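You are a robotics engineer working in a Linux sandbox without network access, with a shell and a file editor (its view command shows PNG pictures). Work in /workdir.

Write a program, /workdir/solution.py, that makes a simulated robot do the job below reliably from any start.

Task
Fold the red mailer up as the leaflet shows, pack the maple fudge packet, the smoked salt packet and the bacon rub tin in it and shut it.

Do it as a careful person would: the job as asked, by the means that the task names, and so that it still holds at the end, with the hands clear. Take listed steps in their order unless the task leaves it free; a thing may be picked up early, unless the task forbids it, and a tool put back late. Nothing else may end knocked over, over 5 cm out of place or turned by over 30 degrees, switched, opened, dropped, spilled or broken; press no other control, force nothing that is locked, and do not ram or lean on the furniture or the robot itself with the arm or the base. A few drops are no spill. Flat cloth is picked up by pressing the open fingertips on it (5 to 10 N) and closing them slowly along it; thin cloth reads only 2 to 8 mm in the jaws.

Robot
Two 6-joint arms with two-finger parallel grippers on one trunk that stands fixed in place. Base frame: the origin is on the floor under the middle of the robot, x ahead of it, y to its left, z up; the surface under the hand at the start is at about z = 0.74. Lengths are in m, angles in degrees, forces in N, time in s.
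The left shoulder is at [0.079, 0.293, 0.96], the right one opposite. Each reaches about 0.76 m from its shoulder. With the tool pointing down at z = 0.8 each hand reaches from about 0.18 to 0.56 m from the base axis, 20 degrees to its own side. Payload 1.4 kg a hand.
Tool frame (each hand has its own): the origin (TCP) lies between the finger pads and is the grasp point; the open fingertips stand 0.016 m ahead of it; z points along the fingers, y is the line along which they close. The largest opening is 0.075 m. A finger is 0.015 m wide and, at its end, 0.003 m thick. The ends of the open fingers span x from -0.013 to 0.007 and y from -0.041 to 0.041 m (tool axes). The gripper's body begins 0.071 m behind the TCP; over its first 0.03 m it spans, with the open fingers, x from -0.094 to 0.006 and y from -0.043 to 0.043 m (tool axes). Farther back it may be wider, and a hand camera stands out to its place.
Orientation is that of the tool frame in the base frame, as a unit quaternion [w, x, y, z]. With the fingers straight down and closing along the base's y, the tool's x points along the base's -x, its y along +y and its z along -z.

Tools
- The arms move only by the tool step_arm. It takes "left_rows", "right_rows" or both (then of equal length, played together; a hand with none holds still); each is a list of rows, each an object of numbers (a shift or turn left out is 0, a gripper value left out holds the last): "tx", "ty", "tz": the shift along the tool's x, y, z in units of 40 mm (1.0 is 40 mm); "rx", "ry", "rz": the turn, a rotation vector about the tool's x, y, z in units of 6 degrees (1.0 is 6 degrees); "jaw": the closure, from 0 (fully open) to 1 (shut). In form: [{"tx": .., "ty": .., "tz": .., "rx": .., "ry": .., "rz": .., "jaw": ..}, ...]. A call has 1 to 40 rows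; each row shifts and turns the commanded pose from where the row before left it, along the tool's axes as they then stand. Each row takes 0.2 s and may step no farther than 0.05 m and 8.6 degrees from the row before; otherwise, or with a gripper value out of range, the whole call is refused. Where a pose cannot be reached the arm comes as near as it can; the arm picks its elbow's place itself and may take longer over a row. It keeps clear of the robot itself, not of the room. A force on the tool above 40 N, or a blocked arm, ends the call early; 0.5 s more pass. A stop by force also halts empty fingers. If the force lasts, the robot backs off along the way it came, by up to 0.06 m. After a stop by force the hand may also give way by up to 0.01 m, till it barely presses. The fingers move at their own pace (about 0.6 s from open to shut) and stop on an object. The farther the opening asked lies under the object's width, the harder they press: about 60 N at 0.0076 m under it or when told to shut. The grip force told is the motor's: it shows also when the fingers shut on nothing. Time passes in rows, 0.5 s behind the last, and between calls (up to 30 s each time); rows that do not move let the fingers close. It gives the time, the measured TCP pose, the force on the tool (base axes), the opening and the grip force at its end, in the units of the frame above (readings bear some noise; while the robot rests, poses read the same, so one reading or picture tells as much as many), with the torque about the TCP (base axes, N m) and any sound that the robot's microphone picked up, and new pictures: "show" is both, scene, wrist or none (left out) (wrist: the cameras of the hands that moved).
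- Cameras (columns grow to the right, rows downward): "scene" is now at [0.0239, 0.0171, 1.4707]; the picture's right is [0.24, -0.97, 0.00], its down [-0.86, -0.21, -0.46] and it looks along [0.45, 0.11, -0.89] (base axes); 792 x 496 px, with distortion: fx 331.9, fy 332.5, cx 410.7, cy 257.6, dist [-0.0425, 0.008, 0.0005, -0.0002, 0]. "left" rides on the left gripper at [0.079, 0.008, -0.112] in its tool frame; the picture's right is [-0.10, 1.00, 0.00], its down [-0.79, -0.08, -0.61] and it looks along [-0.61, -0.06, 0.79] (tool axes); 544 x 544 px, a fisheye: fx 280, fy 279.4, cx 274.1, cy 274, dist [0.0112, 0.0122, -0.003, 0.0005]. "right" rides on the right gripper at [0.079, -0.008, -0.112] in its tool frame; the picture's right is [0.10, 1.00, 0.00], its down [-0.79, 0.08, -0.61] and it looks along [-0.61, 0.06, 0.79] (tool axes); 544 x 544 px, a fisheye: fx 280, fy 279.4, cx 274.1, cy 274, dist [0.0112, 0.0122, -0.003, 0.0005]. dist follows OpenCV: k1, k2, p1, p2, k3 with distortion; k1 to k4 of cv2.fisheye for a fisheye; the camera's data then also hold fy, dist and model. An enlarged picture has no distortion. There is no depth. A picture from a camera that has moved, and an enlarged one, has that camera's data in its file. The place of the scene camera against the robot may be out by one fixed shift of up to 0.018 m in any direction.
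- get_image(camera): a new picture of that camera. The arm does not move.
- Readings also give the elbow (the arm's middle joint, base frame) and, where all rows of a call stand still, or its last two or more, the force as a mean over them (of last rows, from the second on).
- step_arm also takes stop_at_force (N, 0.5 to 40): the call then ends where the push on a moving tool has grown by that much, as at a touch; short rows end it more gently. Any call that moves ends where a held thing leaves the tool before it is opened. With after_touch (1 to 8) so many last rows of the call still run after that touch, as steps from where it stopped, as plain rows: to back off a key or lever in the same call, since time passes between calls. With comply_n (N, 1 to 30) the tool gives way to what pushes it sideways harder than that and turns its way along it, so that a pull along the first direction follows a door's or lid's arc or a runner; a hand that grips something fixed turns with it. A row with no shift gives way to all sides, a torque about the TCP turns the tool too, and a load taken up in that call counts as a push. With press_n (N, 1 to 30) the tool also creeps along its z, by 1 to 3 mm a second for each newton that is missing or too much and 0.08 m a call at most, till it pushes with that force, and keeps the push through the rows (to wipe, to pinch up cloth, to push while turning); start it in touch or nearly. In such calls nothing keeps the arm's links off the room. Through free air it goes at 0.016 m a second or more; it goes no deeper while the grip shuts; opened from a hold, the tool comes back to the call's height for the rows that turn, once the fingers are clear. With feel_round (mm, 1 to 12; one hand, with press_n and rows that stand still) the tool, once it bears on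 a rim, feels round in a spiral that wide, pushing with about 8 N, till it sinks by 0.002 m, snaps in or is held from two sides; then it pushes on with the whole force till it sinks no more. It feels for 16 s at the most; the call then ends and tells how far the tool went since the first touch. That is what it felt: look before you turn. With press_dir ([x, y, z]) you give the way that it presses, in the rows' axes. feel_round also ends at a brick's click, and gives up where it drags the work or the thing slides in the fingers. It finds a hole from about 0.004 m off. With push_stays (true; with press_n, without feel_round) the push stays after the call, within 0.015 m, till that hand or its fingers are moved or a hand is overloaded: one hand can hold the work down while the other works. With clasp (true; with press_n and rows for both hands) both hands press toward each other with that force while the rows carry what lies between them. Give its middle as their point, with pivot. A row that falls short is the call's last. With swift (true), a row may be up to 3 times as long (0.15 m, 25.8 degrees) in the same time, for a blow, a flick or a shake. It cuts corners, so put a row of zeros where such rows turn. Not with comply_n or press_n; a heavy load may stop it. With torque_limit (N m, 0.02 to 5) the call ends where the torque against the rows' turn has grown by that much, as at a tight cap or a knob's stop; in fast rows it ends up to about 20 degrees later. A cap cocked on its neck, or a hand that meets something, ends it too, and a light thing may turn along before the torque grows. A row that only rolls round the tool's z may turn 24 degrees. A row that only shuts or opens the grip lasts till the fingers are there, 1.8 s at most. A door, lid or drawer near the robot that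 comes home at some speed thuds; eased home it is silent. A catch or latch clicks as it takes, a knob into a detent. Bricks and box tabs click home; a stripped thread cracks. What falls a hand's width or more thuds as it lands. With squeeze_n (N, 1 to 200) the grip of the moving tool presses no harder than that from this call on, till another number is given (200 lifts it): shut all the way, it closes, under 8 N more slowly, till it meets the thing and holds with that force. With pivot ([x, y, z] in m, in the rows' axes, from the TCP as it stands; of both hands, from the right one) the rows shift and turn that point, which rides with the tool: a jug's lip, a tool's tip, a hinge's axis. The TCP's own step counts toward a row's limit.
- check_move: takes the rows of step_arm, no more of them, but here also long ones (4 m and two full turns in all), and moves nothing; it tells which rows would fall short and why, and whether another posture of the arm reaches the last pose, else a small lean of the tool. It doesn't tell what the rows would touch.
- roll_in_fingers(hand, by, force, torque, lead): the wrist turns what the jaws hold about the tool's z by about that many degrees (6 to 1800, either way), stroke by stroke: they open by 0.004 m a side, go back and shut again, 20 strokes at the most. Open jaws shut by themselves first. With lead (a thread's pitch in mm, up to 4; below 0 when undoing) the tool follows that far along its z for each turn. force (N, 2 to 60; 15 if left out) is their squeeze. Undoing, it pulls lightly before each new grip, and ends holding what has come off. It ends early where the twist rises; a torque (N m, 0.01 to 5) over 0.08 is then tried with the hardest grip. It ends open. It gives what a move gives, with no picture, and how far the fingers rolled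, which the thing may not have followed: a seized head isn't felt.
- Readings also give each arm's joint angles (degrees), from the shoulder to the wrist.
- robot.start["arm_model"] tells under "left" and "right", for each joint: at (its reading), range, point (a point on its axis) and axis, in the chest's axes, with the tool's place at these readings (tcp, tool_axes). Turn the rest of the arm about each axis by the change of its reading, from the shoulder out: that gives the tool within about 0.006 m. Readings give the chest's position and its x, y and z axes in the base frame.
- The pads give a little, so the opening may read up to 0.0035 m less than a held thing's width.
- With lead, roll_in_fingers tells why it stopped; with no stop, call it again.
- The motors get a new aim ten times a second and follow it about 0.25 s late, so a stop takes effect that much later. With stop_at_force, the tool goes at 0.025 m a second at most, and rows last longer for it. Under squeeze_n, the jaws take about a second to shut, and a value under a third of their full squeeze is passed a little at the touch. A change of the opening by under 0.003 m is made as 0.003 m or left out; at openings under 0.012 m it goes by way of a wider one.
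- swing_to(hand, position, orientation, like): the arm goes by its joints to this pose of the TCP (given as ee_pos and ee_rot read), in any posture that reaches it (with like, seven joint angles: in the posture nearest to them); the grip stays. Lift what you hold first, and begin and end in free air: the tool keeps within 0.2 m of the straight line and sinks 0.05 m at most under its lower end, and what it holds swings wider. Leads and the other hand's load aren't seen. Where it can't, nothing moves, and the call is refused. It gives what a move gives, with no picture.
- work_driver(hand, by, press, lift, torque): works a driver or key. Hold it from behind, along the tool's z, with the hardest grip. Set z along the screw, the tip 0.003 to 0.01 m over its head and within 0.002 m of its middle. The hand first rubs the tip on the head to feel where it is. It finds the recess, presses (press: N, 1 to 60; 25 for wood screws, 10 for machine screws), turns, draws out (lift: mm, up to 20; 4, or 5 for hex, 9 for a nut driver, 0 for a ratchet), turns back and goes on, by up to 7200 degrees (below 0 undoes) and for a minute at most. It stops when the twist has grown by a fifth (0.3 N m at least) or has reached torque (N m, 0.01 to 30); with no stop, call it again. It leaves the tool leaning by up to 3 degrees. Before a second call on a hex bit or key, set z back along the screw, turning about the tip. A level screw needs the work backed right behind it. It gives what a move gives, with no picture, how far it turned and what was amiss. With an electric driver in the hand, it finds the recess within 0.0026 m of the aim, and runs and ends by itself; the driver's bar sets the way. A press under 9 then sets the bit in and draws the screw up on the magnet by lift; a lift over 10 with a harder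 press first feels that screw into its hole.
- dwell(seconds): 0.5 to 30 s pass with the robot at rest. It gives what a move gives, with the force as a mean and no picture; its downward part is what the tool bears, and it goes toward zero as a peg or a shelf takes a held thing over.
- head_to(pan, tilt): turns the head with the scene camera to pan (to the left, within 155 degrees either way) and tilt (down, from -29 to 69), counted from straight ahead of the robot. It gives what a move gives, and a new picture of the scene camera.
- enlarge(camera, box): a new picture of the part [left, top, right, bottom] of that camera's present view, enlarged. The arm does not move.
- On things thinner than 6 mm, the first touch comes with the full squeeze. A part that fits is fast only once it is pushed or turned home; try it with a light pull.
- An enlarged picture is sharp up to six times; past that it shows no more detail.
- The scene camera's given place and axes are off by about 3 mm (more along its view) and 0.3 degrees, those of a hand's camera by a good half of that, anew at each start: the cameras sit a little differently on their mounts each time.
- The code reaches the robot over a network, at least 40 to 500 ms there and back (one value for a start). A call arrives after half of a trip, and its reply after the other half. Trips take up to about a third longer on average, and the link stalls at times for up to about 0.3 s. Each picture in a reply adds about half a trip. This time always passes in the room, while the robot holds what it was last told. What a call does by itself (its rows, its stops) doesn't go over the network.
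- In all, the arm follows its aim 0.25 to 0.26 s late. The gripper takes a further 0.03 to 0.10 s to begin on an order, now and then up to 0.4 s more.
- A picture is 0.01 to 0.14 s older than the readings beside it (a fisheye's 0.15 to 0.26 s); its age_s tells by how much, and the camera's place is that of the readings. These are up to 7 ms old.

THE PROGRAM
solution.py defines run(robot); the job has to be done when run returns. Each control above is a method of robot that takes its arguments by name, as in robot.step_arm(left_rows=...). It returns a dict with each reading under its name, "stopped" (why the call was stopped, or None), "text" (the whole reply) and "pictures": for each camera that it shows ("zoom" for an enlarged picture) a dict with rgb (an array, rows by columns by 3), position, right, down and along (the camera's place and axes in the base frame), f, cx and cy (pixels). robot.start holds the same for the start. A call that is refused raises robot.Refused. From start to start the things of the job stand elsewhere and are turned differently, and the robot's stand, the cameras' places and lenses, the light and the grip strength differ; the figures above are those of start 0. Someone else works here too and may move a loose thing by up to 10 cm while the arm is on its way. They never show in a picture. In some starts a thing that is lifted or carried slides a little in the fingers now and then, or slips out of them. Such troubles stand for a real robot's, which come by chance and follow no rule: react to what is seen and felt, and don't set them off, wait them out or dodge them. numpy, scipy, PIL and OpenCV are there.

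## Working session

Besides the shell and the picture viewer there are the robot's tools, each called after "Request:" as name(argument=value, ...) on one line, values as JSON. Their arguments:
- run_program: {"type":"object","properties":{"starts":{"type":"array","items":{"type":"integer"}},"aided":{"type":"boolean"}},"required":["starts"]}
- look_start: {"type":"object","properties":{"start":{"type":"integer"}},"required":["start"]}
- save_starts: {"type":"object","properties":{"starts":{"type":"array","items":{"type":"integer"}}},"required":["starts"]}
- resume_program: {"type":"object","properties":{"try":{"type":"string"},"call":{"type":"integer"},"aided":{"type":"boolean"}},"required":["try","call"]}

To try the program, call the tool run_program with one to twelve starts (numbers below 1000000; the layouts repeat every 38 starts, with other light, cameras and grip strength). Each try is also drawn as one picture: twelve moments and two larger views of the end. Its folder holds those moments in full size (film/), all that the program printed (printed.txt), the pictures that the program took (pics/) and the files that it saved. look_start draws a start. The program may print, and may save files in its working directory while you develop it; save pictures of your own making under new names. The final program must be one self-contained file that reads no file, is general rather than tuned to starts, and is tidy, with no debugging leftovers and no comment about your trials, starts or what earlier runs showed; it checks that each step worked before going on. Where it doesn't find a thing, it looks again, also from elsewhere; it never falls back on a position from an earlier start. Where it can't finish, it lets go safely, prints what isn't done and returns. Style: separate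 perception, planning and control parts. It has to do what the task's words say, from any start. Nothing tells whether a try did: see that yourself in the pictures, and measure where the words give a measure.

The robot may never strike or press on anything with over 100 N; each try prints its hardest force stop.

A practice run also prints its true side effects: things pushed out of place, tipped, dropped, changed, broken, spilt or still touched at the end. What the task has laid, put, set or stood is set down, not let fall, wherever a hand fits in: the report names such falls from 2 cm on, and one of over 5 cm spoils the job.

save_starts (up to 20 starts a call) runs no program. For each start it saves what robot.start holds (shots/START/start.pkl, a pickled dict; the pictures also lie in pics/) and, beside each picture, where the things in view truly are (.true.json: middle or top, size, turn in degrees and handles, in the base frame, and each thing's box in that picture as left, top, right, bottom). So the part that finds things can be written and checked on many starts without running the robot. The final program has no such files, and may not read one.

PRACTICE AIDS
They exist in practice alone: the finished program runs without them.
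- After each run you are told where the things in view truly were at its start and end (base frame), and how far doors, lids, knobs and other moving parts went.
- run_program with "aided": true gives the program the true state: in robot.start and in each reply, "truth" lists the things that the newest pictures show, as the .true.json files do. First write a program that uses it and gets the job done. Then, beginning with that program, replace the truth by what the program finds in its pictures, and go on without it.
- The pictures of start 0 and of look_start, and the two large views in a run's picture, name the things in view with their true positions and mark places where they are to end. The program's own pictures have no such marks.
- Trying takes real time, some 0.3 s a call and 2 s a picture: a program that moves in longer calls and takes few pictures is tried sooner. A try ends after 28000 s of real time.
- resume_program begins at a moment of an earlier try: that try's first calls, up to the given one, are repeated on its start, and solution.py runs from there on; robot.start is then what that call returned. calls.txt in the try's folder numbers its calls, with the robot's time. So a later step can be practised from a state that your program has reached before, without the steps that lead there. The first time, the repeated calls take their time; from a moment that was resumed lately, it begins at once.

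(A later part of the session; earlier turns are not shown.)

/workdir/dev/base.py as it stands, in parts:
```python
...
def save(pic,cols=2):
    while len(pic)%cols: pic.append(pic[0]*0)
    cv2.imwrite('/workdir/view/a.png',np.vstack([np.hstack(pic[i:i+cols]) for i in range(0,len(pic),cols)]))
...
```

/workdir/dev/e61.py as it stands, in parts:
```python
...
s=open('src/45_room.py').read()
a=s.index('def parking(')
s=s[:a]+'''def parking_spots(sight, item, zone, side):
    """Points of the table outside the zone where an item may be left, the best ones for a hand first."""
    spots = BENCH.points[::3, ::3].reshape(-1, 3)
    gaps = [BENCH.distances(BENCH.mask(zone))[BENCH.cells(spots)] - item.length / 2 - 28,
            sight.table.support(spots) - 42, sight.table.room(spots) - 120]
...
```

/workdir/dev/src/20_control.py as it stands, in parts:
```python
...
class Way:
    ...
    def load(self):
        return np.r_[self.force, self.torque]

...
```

View /tmp/a.png

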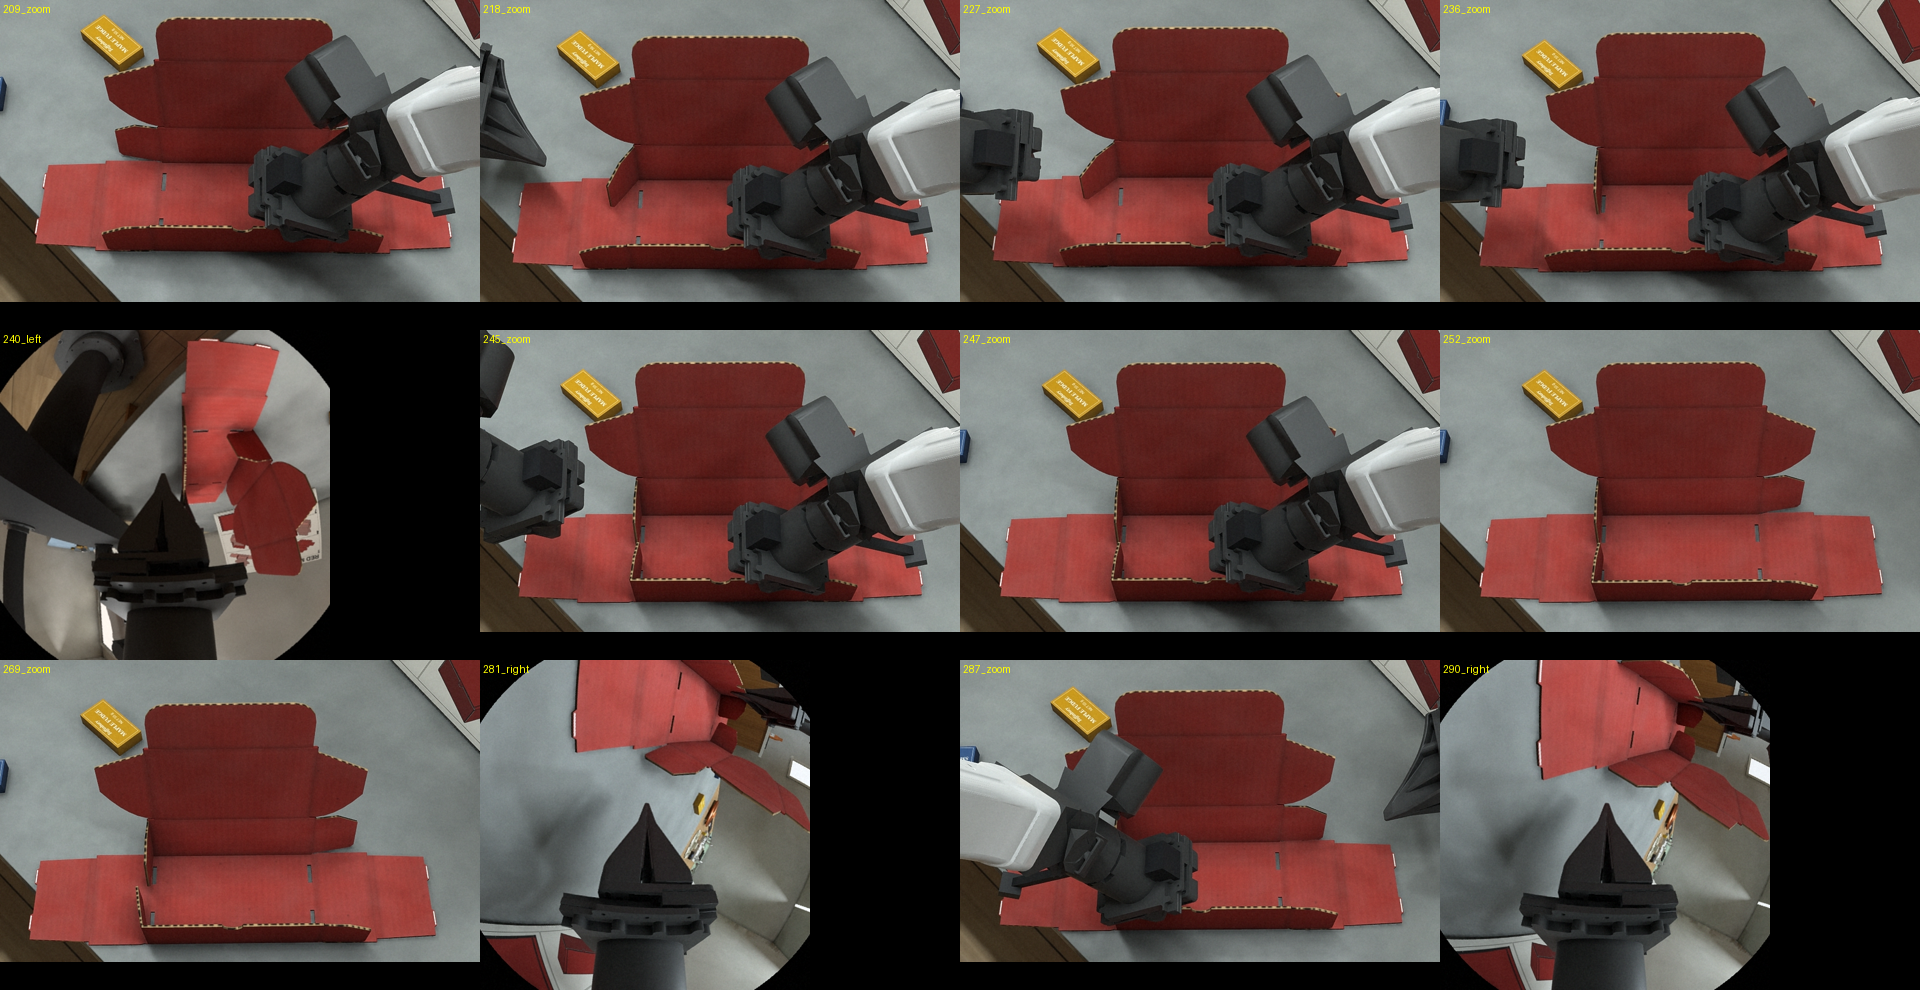

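View /workdir/runs/077_start793/film.png

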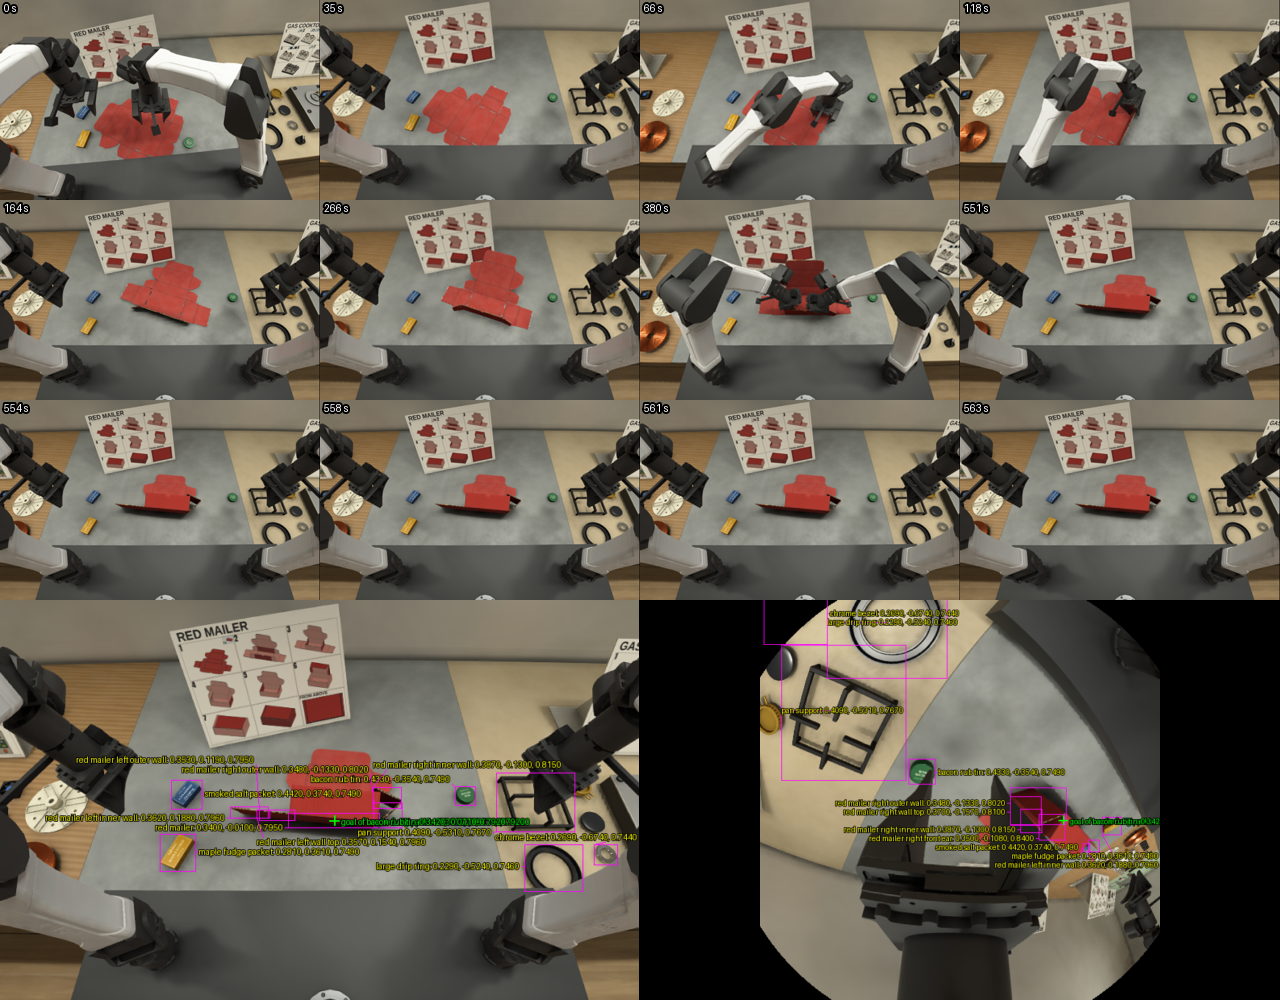

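```bash
cd /workdir; ls runs/077_start793/pics/*.png | xargs -n1 basename | tr '\n' ' ' | tail -c 1500; echo; tail -n 150 runs/077_start793/calls.txt | tr '\n' ';'; ls runs/077_start793/film
```

```text
000_left.png 000_right.png 000_scene.png 004_scene.png 005_scene.png 006_zoom.png 007_zoom.png 008_scene.png 009_zoom.png 010_zoom.png 011_zoom.png 014_right.png 026_scene.png 027_zoom.png 028_zoom.png 029_zoom.png 032_left.png 034_left.png 044_left.png 056_left.png 067_left.png 078_left.png 082_zoom.png 083_zoom.png 084_scene.png 085_zoom.png 086_zoom.png 087_zoom.png 089_left.png 098_zoom.png 099_scene.png 100_zoom.png 101_zoom.png 102_zoom.png 104_right.png 109_zoom.png 114_zoom.png 116_left.png 129_zoom.png 131_left.png 133_zoom.png 136_right.png 146_zoom.png 148_left.png 161_zoom.png 162_zoom.png 163_zoom.png 164_scene.png 165_zoom.png 166_zoom.png 167_zoom.png 169_right.png 173_zoom.png 177_left.png 182_zoom.png 186_left.png 191_zoom.png 192_zoom.png 195_left.png 201_zoom.png 203_zoom.png 207_zoom.png 208_scene.png 209_zoom.png 210_zoom.png 211_zoom.png 213_left.png 218_right.png 224_zoom.png 227_right.png 233_zoom.png 234_zoom.png 237_right.png 242_zoom.png 244_zoom.png 248_right.png 256_zoom.png 257_zoom.png 261_right.png 279_zoom.png 280_scene.png 281_scene.png 282_zoom.png 283_scene.png 284_scene.png 285_zoom.png 286_scene.png 287_scene.png 288_zoom.png 289_scene.png 290_scene.png 291_zoom.png 292_scene.png 293_scene.png 294_zoom.png 295_scene.png 296_scene.png 297_zoom.png 298_scene.png 299_scene.png 
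110 251.8 s dwell;111 254.0 s step_arm;112 256.4 s step_arm;113 259.8 s step_arm;114 262.8 s step_arm;115 266.0 s step_arm;116 266.1 s enlarge;117 269.9 s step_arm;118 269.9 s get_image;119 274.6 s step_arm;120 278.0 s step_arm;121 286.7 s step_arm;122 291.1 s step_arm;123 299.6 s dwell;124 303.6 s step_arm;125 305.2 s step_arm;126 307.8 s step_arm;127 311.4 s step_arm;128 314.2 s step_arm;129 314.3 s enlarge;130 315.1 s enlarge;131 315.8 s enlarge;132 316.1 s get_image;133 316.3 s enlarge;134 316.6 s enlarge;135 317.0 s enlarge;136 321.2 s step_arm;137 321.2 s get_image;138 323.9 s step_arm;139 325.6 s step_arm;140 328.2 s step_arm;141 328.5 s enlarge;142 330.7 s step_arm;143 333.9 s step_arm;144 333.9 s get_image;145 339.5 s step_arm;146 343.1 s dwell;147 344.4 s step_arm;148 346.4 s step_arm;149 346.5 s enlarge;150 348.7 s step_arm;151 354.5 s step_arm;152 354.6 s get_image;153 360.3 s step_arm;154 363.8 s dwell;155 365.6 s step_arm;156 367.6 s step_arm;157 367.6 s enlarge;158 368.4 s enlarge;159 370.3 s step_arm;160 372.3 s step_arm;161 372.4 s get_image;162 379.6 s step_arm;163 383.1 s dwell;164 384.9 s step_arm;165 386.9 s step_arm;166 387.0 s enlarge;167 391.0 s step_arm;168 391.1 s enlarge;169 393.8 s step_arm;170 395.6 s step_arm;171 398.8 s step_arm;172 398.8 s enlarge;173 399.1 s get_image;174 399.3 s enlarge;175 399.8 s enlarge;176 400.0 s enlarge;177 403.2 s step_arm;178 403.3 s get_image;179 405.9 s step_arm;180 407.7 s step_arm;181 409.7 s step_arm;182 412.9 s step_arm;183 412.9 s get_image;184 418.6 s step_arm;185 422.2 s dwell;186 423.5 s step_arm;187 425.5 s step_arm;188 425.6 s enlarge;189 427.4 s step_arm;190 433.2 s step_arm;191 433.3 s get_image;192 438.8 s step_arm;193 442.4 s dwell;194 444.2 s step_arm;195 446.3 s step_arm;196 446.4 s enlarge;197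 447.1 s enlarge;198 448.8 s step_arm;199 450.8 s step_arm;200 450.9 s get_image;201 457.9 s step_arm;202 461.5 s dwell;203 463.3 s step_arm;204 465.3 s step_arm;205 465.3 s enlarge;206 469.0 s step_arm;207 469.0 s enlarge;208 471.2 s step_arm;209 476.2 s step_arm;210 476.2 s get_image;211 478.7 s step_arm;212 481.1 s step_arm;213 483.2 s step_arm;214 486.8 s dwell;215 489.0 s step_arm;216 490.8 s step_arm;217 495.8 s step_arm;218 495.8 s enlarge;219 497.0 s enlarge;220 499.1 s step_arm;221 501.7 s step_arm;222 501.7 s get_image;223 503.6 s step_arm;224 506.4 s step_arm;225 508.9 s step_arm;226 514.2 s step_arm;227 517.6 s step_arm;228 520.6 s step_arm;229 522.6 s step_arm;230 525.0 s step_arm;231 526.7 s step_arm;232 530.0 s step_arm;233 532.0 s step_arm;234 535.8 s step_arm;235 537.8 s step_arm;236 544.4 s step_arm;237 546.9 s step_arm;238 550.5 s step_arm;239 550.6 s enlarge;240 550.9 s get_image;241 551.5 s get_image;242 552.5 s enlarge;243 552.8 s get_image;244 553.6 s get_image;245 554.7 s enlarge;246 555.1 s get_image;247 555.8 s get_image;248 556.8 s enlarge;249 557.1 s get_image;250 557.6 s get_image;251 558.5 s enlarge;252 558.9 s get_image;253 559.5 s get_image;254 560.4 s enlarge;255 560.7 s get_image;256 561.4 s get_image;257 562.5 s enlarge;258 562.8 s get_image;259 563.4 s get_image;00_0s.png
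01_35s.png
02_66s.png
03_118s.png
04_164s.png
05_266s.png
06_380s.png
07_551s.png
08_554s.png
09_558s.png
10_561s.png
11_563s.png
```

```bash
cd /workdir; python3 -c "
from PIL import Image, ImageDraw
import glob
names=['207_zoom','233_zoom','242_zoom','244_zoom','248_right','256_zoom','257_zoom','261_right','279_zoom']
W=Image.new('RGB',(3*600,3*400))
for i,n in enumerate(names):
    im=Image.open('runs/077_start793/pics/%s.png'%n).convert('RGB'); im.thumbnail((600,400)); ImageDraw.Draw(im).text((3,3),n,fill='yellow'); W.paste(im,(i%3*600,i//3*400))
W.save('/tmp/a.png')
"; cat dev/build.sh; ls dev/*.py dev/*.sh; cat dev/src/tail.py 2>/dev/null || cat dev/tail.py
```

```text
#!/bin/bash
# build.sh [RUN STAGE|- ] [STOP] : development build
cd /workdir/dev
{ cat src/*.py; cat devtail.py ${STAGEFILE:-stages.py}
if [ -n "$1" ] && [ "$1" != - ]; then if [ ${#1} = 3 ]; then echo "RESUME=('$1_start%d'%startno(),'$2')"; else echo "RESUME=('$1','$2')"; fi; grep "=== $2 " ../runs/$1*/log.txt | cut -c9- | tr '\n' ' ' >&2; else echo RESUME=None; fi; echo "STOP='$3'"; } > ../solution.py
python -m py_compile ../solution.py
dev/base.py
dev/bk.sh
dev/bl.sh
dev/build.sh
dev/c1.py
dev/c2.py
dev/c3.py
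dev/c4.py
dev/c5.py
dev/c6.py
dev/c7.py
dev/ctl0.py
dev/d1.py
dev/d2.py
dev/d3.py
dev/devtail.py
dev/e1.py
dev/e2.py
dev/e3.py
dev/e54.py
dev/e55.py
dev/e56.py
dev/e60.py
dev/e61.py
dev/ed1.py
dev/ed2.py
dev/ed3.py
dev/f1.py
dev/f2.py
dev/f3.py
dev/final.sh
dev/fit0.py
dev/g1.py
dev/geo.py
dev/geom.py
dev/k1.py
dev/k10.py
dev/k11.py
dev/k12.py
dev/k13.py
dev/k14.py
dev/k15.py
dev/k16.py
dev/k17.py
dev/k18.py
dev/k19.py
dev/k2.py
dev/k20.py
dev/k21.py
dev/k3.py
dev/k4.py
dev/k5.py
dev/k6.py
dev/k7.py
dev/k8.py
dev/k9.py
dev/lg.sh
dev/lib0.py
dev/mk0.sh
dev/mock.py
dev/mock_extra.py
dev/opt.py
dev/rect.py
dev/s20.py
dev/sheet.py
dev/st_a.py
dev/st_probe.py
dev/stages.py
dev/stages_bite.py
dev/stages_front.py
dev/sub.py
dev/summ.py
dev/t1.py
dev/t2.py
dev/t3.py
dev/t4.py
dev/t5.py
dev/t6.py
dev/t7.py
dev/t8.py
dev/tail.py
dev/top.py
dev/v1.py
dev/v2.py
dev/v3.py
dev/v4.py
dev/v5.py
dev/vd.py
dev/w1.py
dev/x1.py
dev/x2.py
dev/x3.py
dev/x4.py


def run(robot):
    job = Job(robot)
    steps_left = job.steps()
    try:
        while steps_left:
            job.take(*steps_left[0][1:])
            steps_left.pop(0)
    except (Failure, robot.Refused) as trouble:
        with contextlib.suppress(Failure, robot.Refused):
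            job.hands.back_off()
        print(f"Stopped: {trouble}. Not done: {'; '.join(step[0] for step in steps_left)}.")
    else:
        print("The mailer is folded, packed and shut.")
```

View /tmp/a.png

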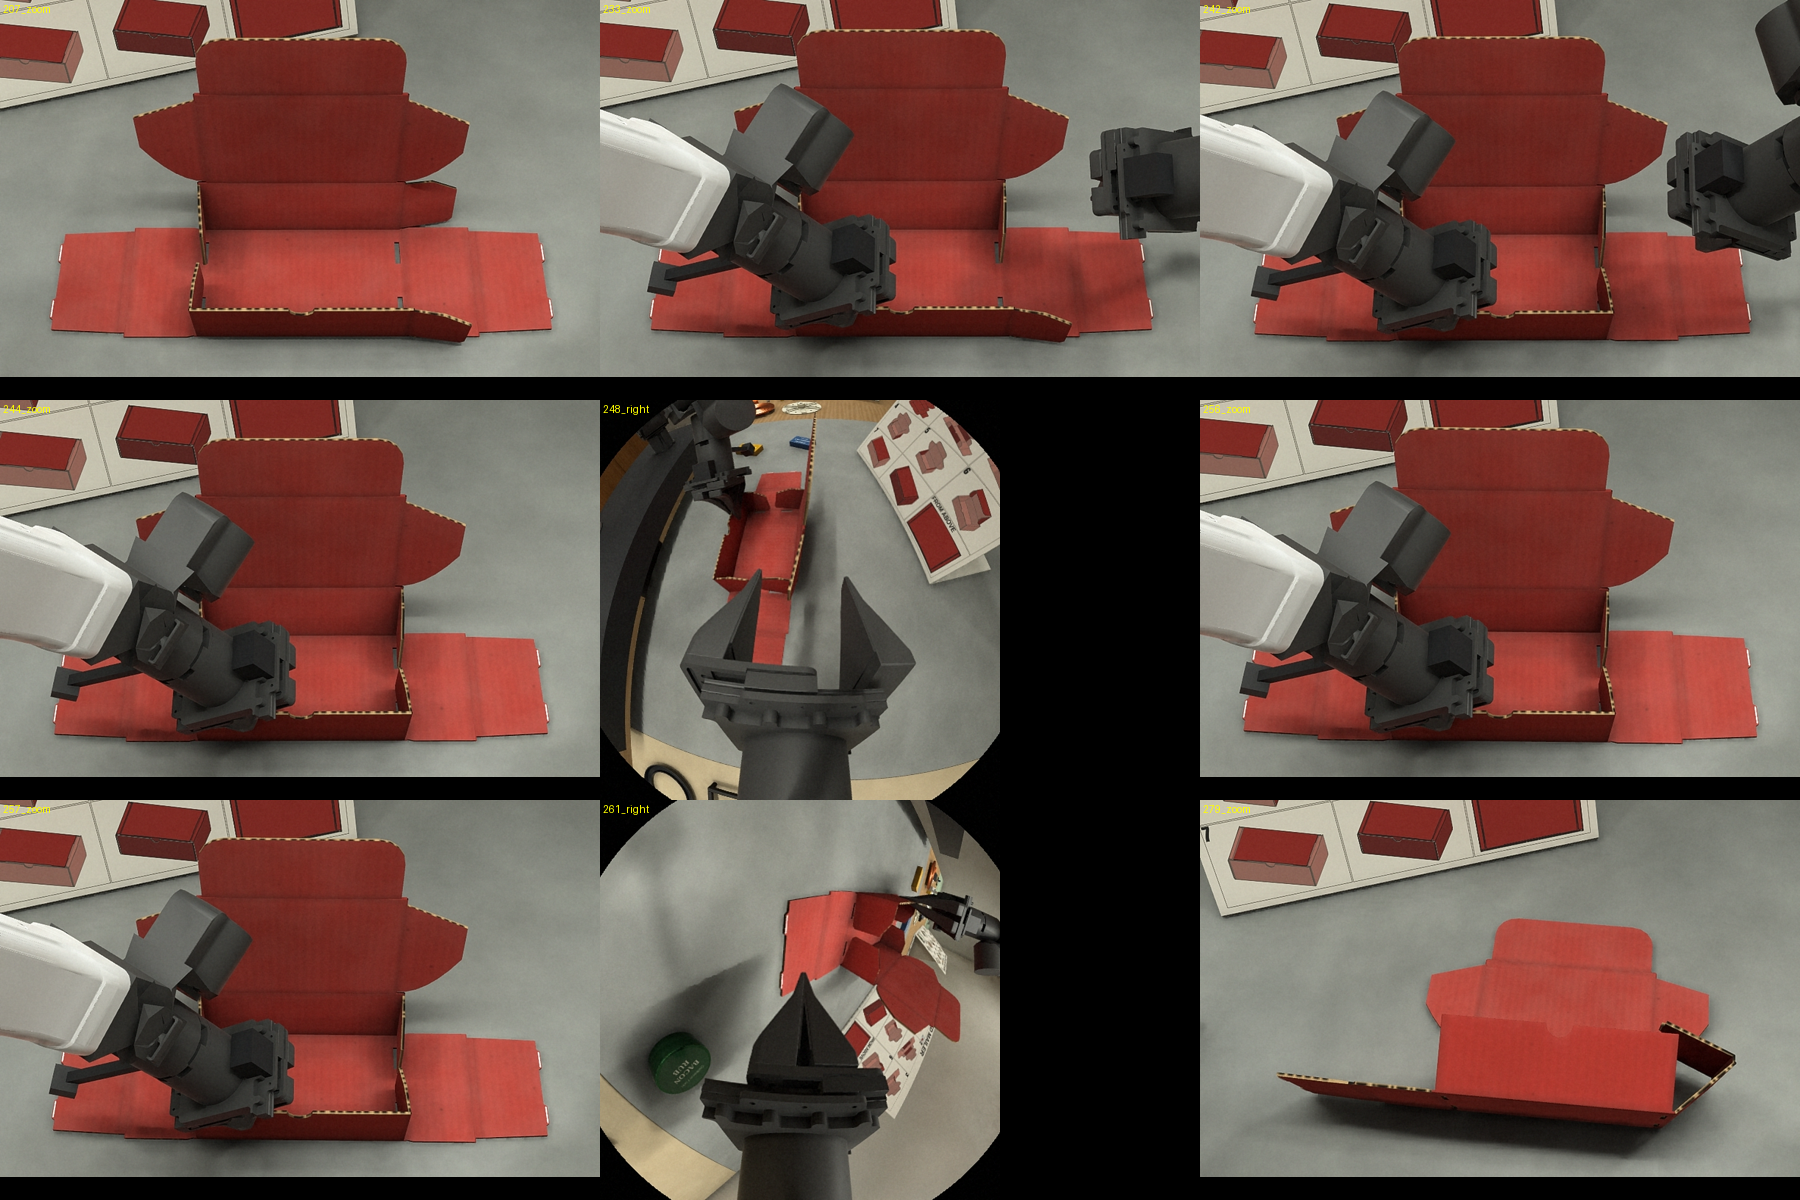

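```bash
cd /workdir; python3 -c "
from PIL import Image, ImageDraw
import glob, json, numpy as np
names=[('771','281_right'),('771','290_right'),('771','298_right'),('771','307_right'),('793','218_right'),('793','227_right'),('771','212_left'),('771','221_left')]
W=Image.new('RGB',(4*480,2*480))
for i,(r,n) in enumerate(names):
    im=Image.open('runs/077_start%s/pics/%s.png'%(r,n)).convert('RGB'); im.thumbnail((480,480)); ImageDraw.Draw(im).text((3,3),r+n,fill='yellow'); W.paste(im,(i%4*480,i//4*480))
    j=json.load(open('runs/077_start%s/pics/%s.json'%(r,n))); print(r,n,np.round(j['position'],3),np.round(j['along'],2),np.round(j['right'],2))
W.save('/tmp/a.png')
"; cat dev/devtail.py dev/stages.py dev/mock.py
```

```text
771 281_right [ 0.408 -0.293  0.857] [ 0.61  0.68 -0.41] [-0.1   0.58  0.81]
771 290_right [ 0.39  -0.295  0.851] [ 0.6   0.68 -0.42] [-0.08  0.57  0.82]
771 298_right [ 0.392 -0.295  0.849] [ 0.6   0.68 -0.42] [-0.09  0.58  0.81]
771 307_right [ 0.39  -0.294  0.854] [ 0.61  0.68 -0.41] [-0.09  0.57  0.81]
793 218_right [ 0.414 -0.275  0.849] [ 0.59  0.68 -0.44] [-0.08  0.58  0.81]
793 227_right [ 0.425 -0.322  0.843] [-0.01  0.96 -0.28] [-0.86 -0.15 -0.49]
771 212_left [0.423 0.283 0.848] [ 0.59 -0.7  -0.4 ] [ 0.13  0.57 -0.81]
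771 221_left [0.439 0.322 0.844] [-0.02 -0.96 -0.28] [ 0.83 -0.17  0.53]
# ---------------------------------------------------------------- development harness
import os, sys, pickle, time, re, traceback, io
np.set_printoptions(precision=0, suppress=True, linewidth=200)
def variant(): return int(re.search(r'start(\d+)', os.path.basename(os.getcwd())).group(1)) // 38
def abbr(n): return ''.join(w[0] for w in n.split())
class Proxy:
    def __init__(s, robot):
        s._r, s.start, s.Refused, s.calls, s.truth, s.clock = robot, robot.start, robot.Refused, 0, {}, 0
        s._see(robot.start)
    def _see(s, r):
        s.clock = r.get('clock', s.clock)
        if 'left_width' in r: s.last = r
        if r.get('pictures'): s.fresh = set()
        for t in r.get('truth', []): s.truth[t['name'].replace('red mailer ', '')] = t; s.fresh.add(t['name'].replace('red mailer ', ''))
    fresh = set()
    def __getattr__(s, n):
        f = getattr(s._r, n)
        def g(**kw):
            s.calls += 1; r = f(**kw); s._see(r)
            for l in r['text'].split('\n'):
                if re.search('sound|heard|leant|click|thud|out of reach', l): print('   TEXT', s.calls, l[:220])
            if r.get('stopped'): print('   STOPPED', s.calls, where(), r['stopped'][:70], r['left_contact_force'], r['right_contact_force'])
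            if n in ('get_image', 'enlarge') and JOB:
                J = JOB[0]; d = dict(list(r['pictures'].values())[0]); d['rgb'] = cv2.imencode('.jpg', d['rgb'], [1, 97, cv2.IMWRITE_JPEG_SAMPLING_FACTOR, 0x111111])[1]
                pickle.dump(dict(camera=kw['camera'], data=d, state=state_of(J), truth=dict(s.truth), fresh=s.fresh, where=where()), open(f'p{s.calls:03d}.pkl', 'wb'))
            return r
        return g
def where():
    return '>'.join(f'{f.name}' for f in traceback.extract_stack() if hasattr(Job, f.name) and f.name not in ('achieve', '__init__') or hasattr(Hands, f.name) and f.name != '__init__')[-60:]
JOB = []; MISSED = {}; AT = None
def state_of(J):
    o = dict(tipped=J.tracker.tipped, state=J.tracker.state.copy(), cover=J.tracker.cover.copy(), arms={}, calls=J.robot.calls)
    for h, a in J.body.arms.items():
        o['arms'][h] = {k: ((v.p, v.R) if isinstance(v, Pose) else v) for k, v in vars(a).items() if k != 'chain'}
    o['items'] = {i.name: (p.p, p.R) for i, p in J.sight.items.items()}
    return o
def set_state(J, o):
    J.tracker.state, J.tracker.cover, J.robot.calls, J.tracker.tipped = o['state'], o['cover'], o['calls'], o.get('tipped', False)
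    for h, a in J.body.arms.items():
        for k, v in o['arms'][h].items(): setattr(a, k, Pose(*v) if isinstance(v, tuple) else v)
    J.sight.items = {i: Pose(*o['items'][i.name]) for i in ITEMS if i.name in o['items']}
    J.sight.table = Table.__new__(Table); vars(J.sight.table).update(o['table'])
    J.packed = set(ITEMS) if RESUME[1] in ('pack', 'wings', 'flaps') else set()
    J.hands.holder = o['holder']; J.hands.grip = J.HOLDING_GRIPS[o['holder']] if o['grip'] else None
def true_angles(J): return {n: t['now'] for n, t in J.robot.truth.items() if n in PANELS and 'now' in t}
SHOWN = {}
def say(J, tag): print(f'[{J.robot.calls} {J.robot.clock:.0f}s] {tag}')
def changes(J):
    o = []
    for n, v in sorted(true_angles(J).items(), key=lambda t: CREASES.index(t[0])):
        if abs(v - SHOWN.get(n, 0)) > 2.5: SHOWN[n] = v; o.append(f'{abbr(n)}={v:.0f}')
    m = J.robot.truth.get('red mailer')
    if m:
        now = vec(m['centre'][0] * 1000, m['centre'][1] * 1000, m['yaw'], m['tilt'])
        if np.abs(now - SHOWN.get('place', 0)).max() > 3.5: SHOWN['place'] = now; o.append(f'at{now}')
    return ' '.join(o)
def note(J, tag):
    if J.robot.truth and J.sight.overview and NOTES:
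        J.sight.mailer_picture()
        if J.tracker.angles['right inner wall'] > 50 and J.tracker.angles['left inner wall'] > 50:
            J.sight.close_up(J.tracker.place(np.array([[-70, -40, 90], [70, 30, 150.]])))
    P = J.tracker.place; s = ''
    for h, a in J.body.arms.items():
        e = P.R.T @ (a.pose.p - a.goal.p)
        if norm(e) > (13 if a.load[2] < -9 else 6): s += f' {h[0]}err{e}'
    say(J, f'  {tag}: {changes(J)}{s}')
def item_note(J, item):
    P = J.tracker.place.inverse() @ J.sight.items[item]; s = f'  {item.name} at {P.p[:2]} {P.yaw:.0f}'
    t, m = J.robot.truth.get(item.name), J.robot.truth.get('red mailer')
    if t and m and norm(P.p) < 120:
        T = Pose.flat(m['centre'][0] * 1000, m['centre'][1] * 1000, m['yaw']).inverse() @ Pose.flat(t['centre'][0] * 1000, t['centre'][1] * 1000, t['yaw'])
        s += f' TRUE {T.p[:2]} {T.yaw:.0f} z{t["centre"][2] * 1000 - 740:.0f} tilt {t.get("tilt", 0):.0f}'
    say(J, s)
Job.note, Job.say, Job.item_note = note, say, item_note
_measure = Sight.measure
def measure(s, *creases):
    _measure(s, *creases); J = JOB[0]; T = true_angles(J)
    bad = [f'{abbr(n)}~{J.angle(n):.0f}' + (f'(TRUE {T[n]:.0f})' if n in J.robot.fresh and abs(J.angle(n) - T[n]) > 6 else '') for n in CREASES
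           if n in creases or n in T and n in J.robot.fresh and abs(J.angle(n) - T[n]) > 9]
    c = changes(J)
    if bad or c: say(J, f'  measured {" ".join(bad)}{" tipped" * J.tracker.tipped} | {c}')
Sight.measure = measure
_check = Sight.check_item
def check_item(s, item, picture, *a):
    r = _check(s, item, picture, *a); J = JOB[0]
    if not r:
        print('   check_item failed', J.robot.calls, item.name, picture.camera, round(fit_item(picture, s.tracker.spheres(), item, s.items[item].p)[1], 2))
        t, m = J.robot.truth.get(item.name), J.robot.truth.get('red mailer')
        if t and m and picture.camera == 'scene' and norm(vec(*t['centre']) - m['centre']) < .085: print('   CHEAT'); return True
    return r
Sight.check_item = check_item
_fit = Tracker.fit
def fit(s, p, *a):
    r = _fit(s, p, *a)
    if s.share < .6: print('   fit', JOB[0].robot.calls, p.camera, round(s.share, 2), where()[-30:])
    return r
Tracker.fit = fit
_solve = Arm.solve
def solve(s, pose, q=None):
    q, m = _solve(s, pose, q)
    if m > 3 and sys._getframe(1).f_code.co_name.startswith('rows') and MISSED.get(JOB[0].robot.calls, 0) + 10 < m + 9:
        MISSED[JOB[0].robot.calls] = m + 30; print('   MISS', s.name, round(m), pose.p.round(), np.degrees(q).round(), where()[-40:])
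    return q, m
Arm.solve = solve
def checkpoint(J, name):
    pickle.dump(dict(state_of(J), start={k: v for k, v in J.first.items() if k != 'pictures'}, overview=J.sight.overview.data, truth=J.robot.truth, table=vars(J.sight.table),
                     holder=J.hands.holder, grip=J.hands.grip is not None), open(f'c_{name}.pkl', 'wb'))
    print('===', name, 'call', J.robot.calls)
def run(robot):
    sys.stdout = open('log.txt', 'w', buffering=1); t0 = time.time()
    robot = Proxy(robot); stages = list(STAGES)
    if RESUME:
        o = pickle.load(open(f'/workdir/runs/{RESUME[0]}/c_{RESUME[1]}.pkl', 'rb')); robot.start = o['start']; robot.truth = o['truth']
    J = Job(robot); J.first = robot.start; JOB.append(J)
    if RESUME:
        set_state(J, o); J.sight.overview = Picture('scene', o['overview'])
        stages = stages[[n for n, f in stages].index(RESUME[1]) + 1:]
        if AT:
            p = pickle.load(open(f'/workdir/runs/{RESUME[0]}/p{AT:03d}.pkl', 'rb')); set_state(J, {**o, **p['state']}); robot.truth = p['truth']
    try:
        for n, f in stages:
            f(J); checkpoint(J, n)
            if n == STOP: break
    except Failure as e: print('FAILURE', e)
    except Exception: traceback.print_exc(file=sys.stdout)
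    note(J, f'end real {time.time() - t0:.0f} cpu {time.process_time():.0f}')

def startno(): return int(re.search(r'start(\d+)', os.path.basename(os.getcwd())).group(1))
NOTES=True
STAGES=[('survey',Job.survey),('front',Job.fold_front_wall),('back',Job.fold_back_wall),('ears_l',lambda J:J.fold_ears(LEFT)),('ears_r',lambda J:J.fold_ears(RIGHT)),
 ('side_r',lambda J:J.fold_side(RIGHT)),('side_l',lambda J:J.fold_side(LEFT)),('pack',Job.pack),('wings',Job.fold_wings),('flaps',Job.fold_tuck),('shut',Job.shut)]
"""kinematic dry run: the world does what the program expects.  python mock.py layouts..."""
import sys,glob,pickle,json,time,traceback
for _f in sorted(glob.glob('/workdir/dev/src/*.py')): exec(compile(open(_f).read(),_f,'exec'))
np.set_printoptions(precision=0,suppress=True,linewidth=200)
def truth_of(n):
    o={}
    for f in glob.glob(f'/workdir/shots/{n}/pics/*.true.json'):
        j=json.load(open(f))
        for t in (j if isinstance(j,list) else j['things']): o[t['name']]=t
    return o
VERB=len(sys.argv)==2
def where(): return '>'.join(f.name for f in traceback.extract_stack() if f.name not in('achieve','__init__') and (hasattr(Job,f.name) or hasattr(Hands,f.name)))[-50:]
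class Mock:
    def __init__(s,n): s.start=pickle.load(open(f'/workdir/shots/{n}/start.pkl','rb'));s.T=truth_of(n);s.n=int(n);s.clock=0;s.calls=0;s.held={};s.low=(99,'')
    def reply(s):
        r=dict(stopped=None,text='');w=where();s.calls+=1
        for h,a in J.body.arms.items():
            p=a.chain.forward(a.goal_q)[0]@Pose(-16*Z);x,y,z,ww=Rotation.from_matrix(p.R).as_quat()
            r[f'{h}_ee_pos']=(p.p+740*Z)/1000;r[f'{h}_ee_rot']=[ww,x,y,z];q=np.zeros(7);q[Chain.JOINTS]=np.degrees(a.goal_q);r[f'{h}_joint angles']=q
            wd=max(a.width_sent,2.2)
            for i,pl in J.sight.items.items():
                if a.width_sent<1 and 'pick_up' in w and norm(pl.p-a.goal.p)<25: s.held[h]=i
            if a.width_sent>1: s.held.pop(h,None)
            if h in s.held: wd=s.held[h].width-1.5
            r[f'{h}_width']=wd/1000;r[f'{h}_contact_force']=[0,0,0]
            if a.load[2]<-9 and 'seat_tabs' in w: r['text']='heard click click'
            if 'squeeze_wall' in w and a.width_sent<1: r[f'{h}_width']=.0085
        return r
    def step_arm(s,**k):
        s.clock+=.2*max(len(k.get('left_rows',[])),len(k.get('right_rows',[])))+.8;return s.reply()
    def dwell(s,seconds): s.clock+=seconds;return s.reply()
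    def head_to(s,**k): pass
def say(J,t):
    if VERB or t.startswith(('park','carried','bite grip','drag')): print(f'[{J.robot.calls} {J.robot.clock:.0f}s]',t)
Job.say=say;Job.item_note=lambda J,t:None;Job.note=lambda J,t:None
_solve=Arm.solve;MISSED={}
def solve(s,pose,q=None):
    q,m=_solve(s,pose,q)
    if m>3 and sys._getframe(1).f_code.co_name.startswith('rows') and m>MISSED.get(where(),0)+10: MISSED[where()]=m;print('   MISS',s.name,round(m),pose.p.round(),np.degrees(q).round(),where())
    return q,m
Arm.solve=solve
def find_mailer(s,creases=(),anywhere=False):
    m=J.robot.T['red mailer'];s.overview=Picture('scene',J.robot.start['pictures']['scene']);tr=s.tracker
    tr.expect_place(Pose.flat(m['centre'][0]*1000,m['centre'][1]*1000,m['yaw']),5,2)
    a={h:Arm(h,J.robot.start) for h in HANDS};t=Tracker(a);t.restore(tr.snapshot());t.fit(s.overview)
    s.table=Table(s.overview,t.spheres(),mailer_mask(BENCH,s.overview.pose.p,t.panel_places()))
    fs=[f for f in sorted(glob.glob('/workdir/runs/05[3-9]*/c_survey.pkl')+glob.glob('/workdir/runs/0[6-9]*/c_survey.pkl')) if int(f.split('start')[1].split('/')[0])%38==J.robot.n]
    if fs: vars(s.table).update(pickle.load(open(fs[-1],'rb'))['table'])
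    else: print('   (no survey)')
    for i in ITEMS:
        m=J.robot.T.get(i.name)
        s.items[i]=Pose.flat(m['centre'][0]*1000,m['centre'][1]*1000,m['yaw']) if m else Pose.flat(450,-400+130*ITEMS.index(i)*0+800*(i is FUDGE),0)
    return True
Sight.find_mailer=find_mailer;Sight.map_table=lambda s:None
for f in('picture','look','measure','close_up'): setattr(Sight,f,lambda s,*a,**k:True)
Sight.find_item=Sight.check_item=lambda s,*a,**k:True
_drag=Hands.drag
def drag(s,item,shift):
    say(J,f'drag {item and item.name} by {shift}');_drag(s,item,shift)
    if item: s.sight.items[item]=s.sight.items[item].shifted(shift)
    else: s.tracker.expect_place(s.tracker.place.shifted(shift*.8),5,2)
changes=lambda J:''
Hands.drag=drag
try: exec(open('/workdir/dev/mock_extra.py').read())
except FileNotFoundError: pass
exec(open('/workdir/dev/stages.py').read())
for n in sys.argv[1:]:
    print('####',n);J=Job(Mock(n));t=time.time();MISSED.clear()
    try:
        for name,f in STAGES: f(J)
    except Failure as e: print('FAILURE',e)
    except Exception: traceback.print_exc(file=sys.stdout)
    print(f'end {J.robot.calls} calls {J.robot.clock:.0f}s cpu {time.time()-t:.0f}')
```

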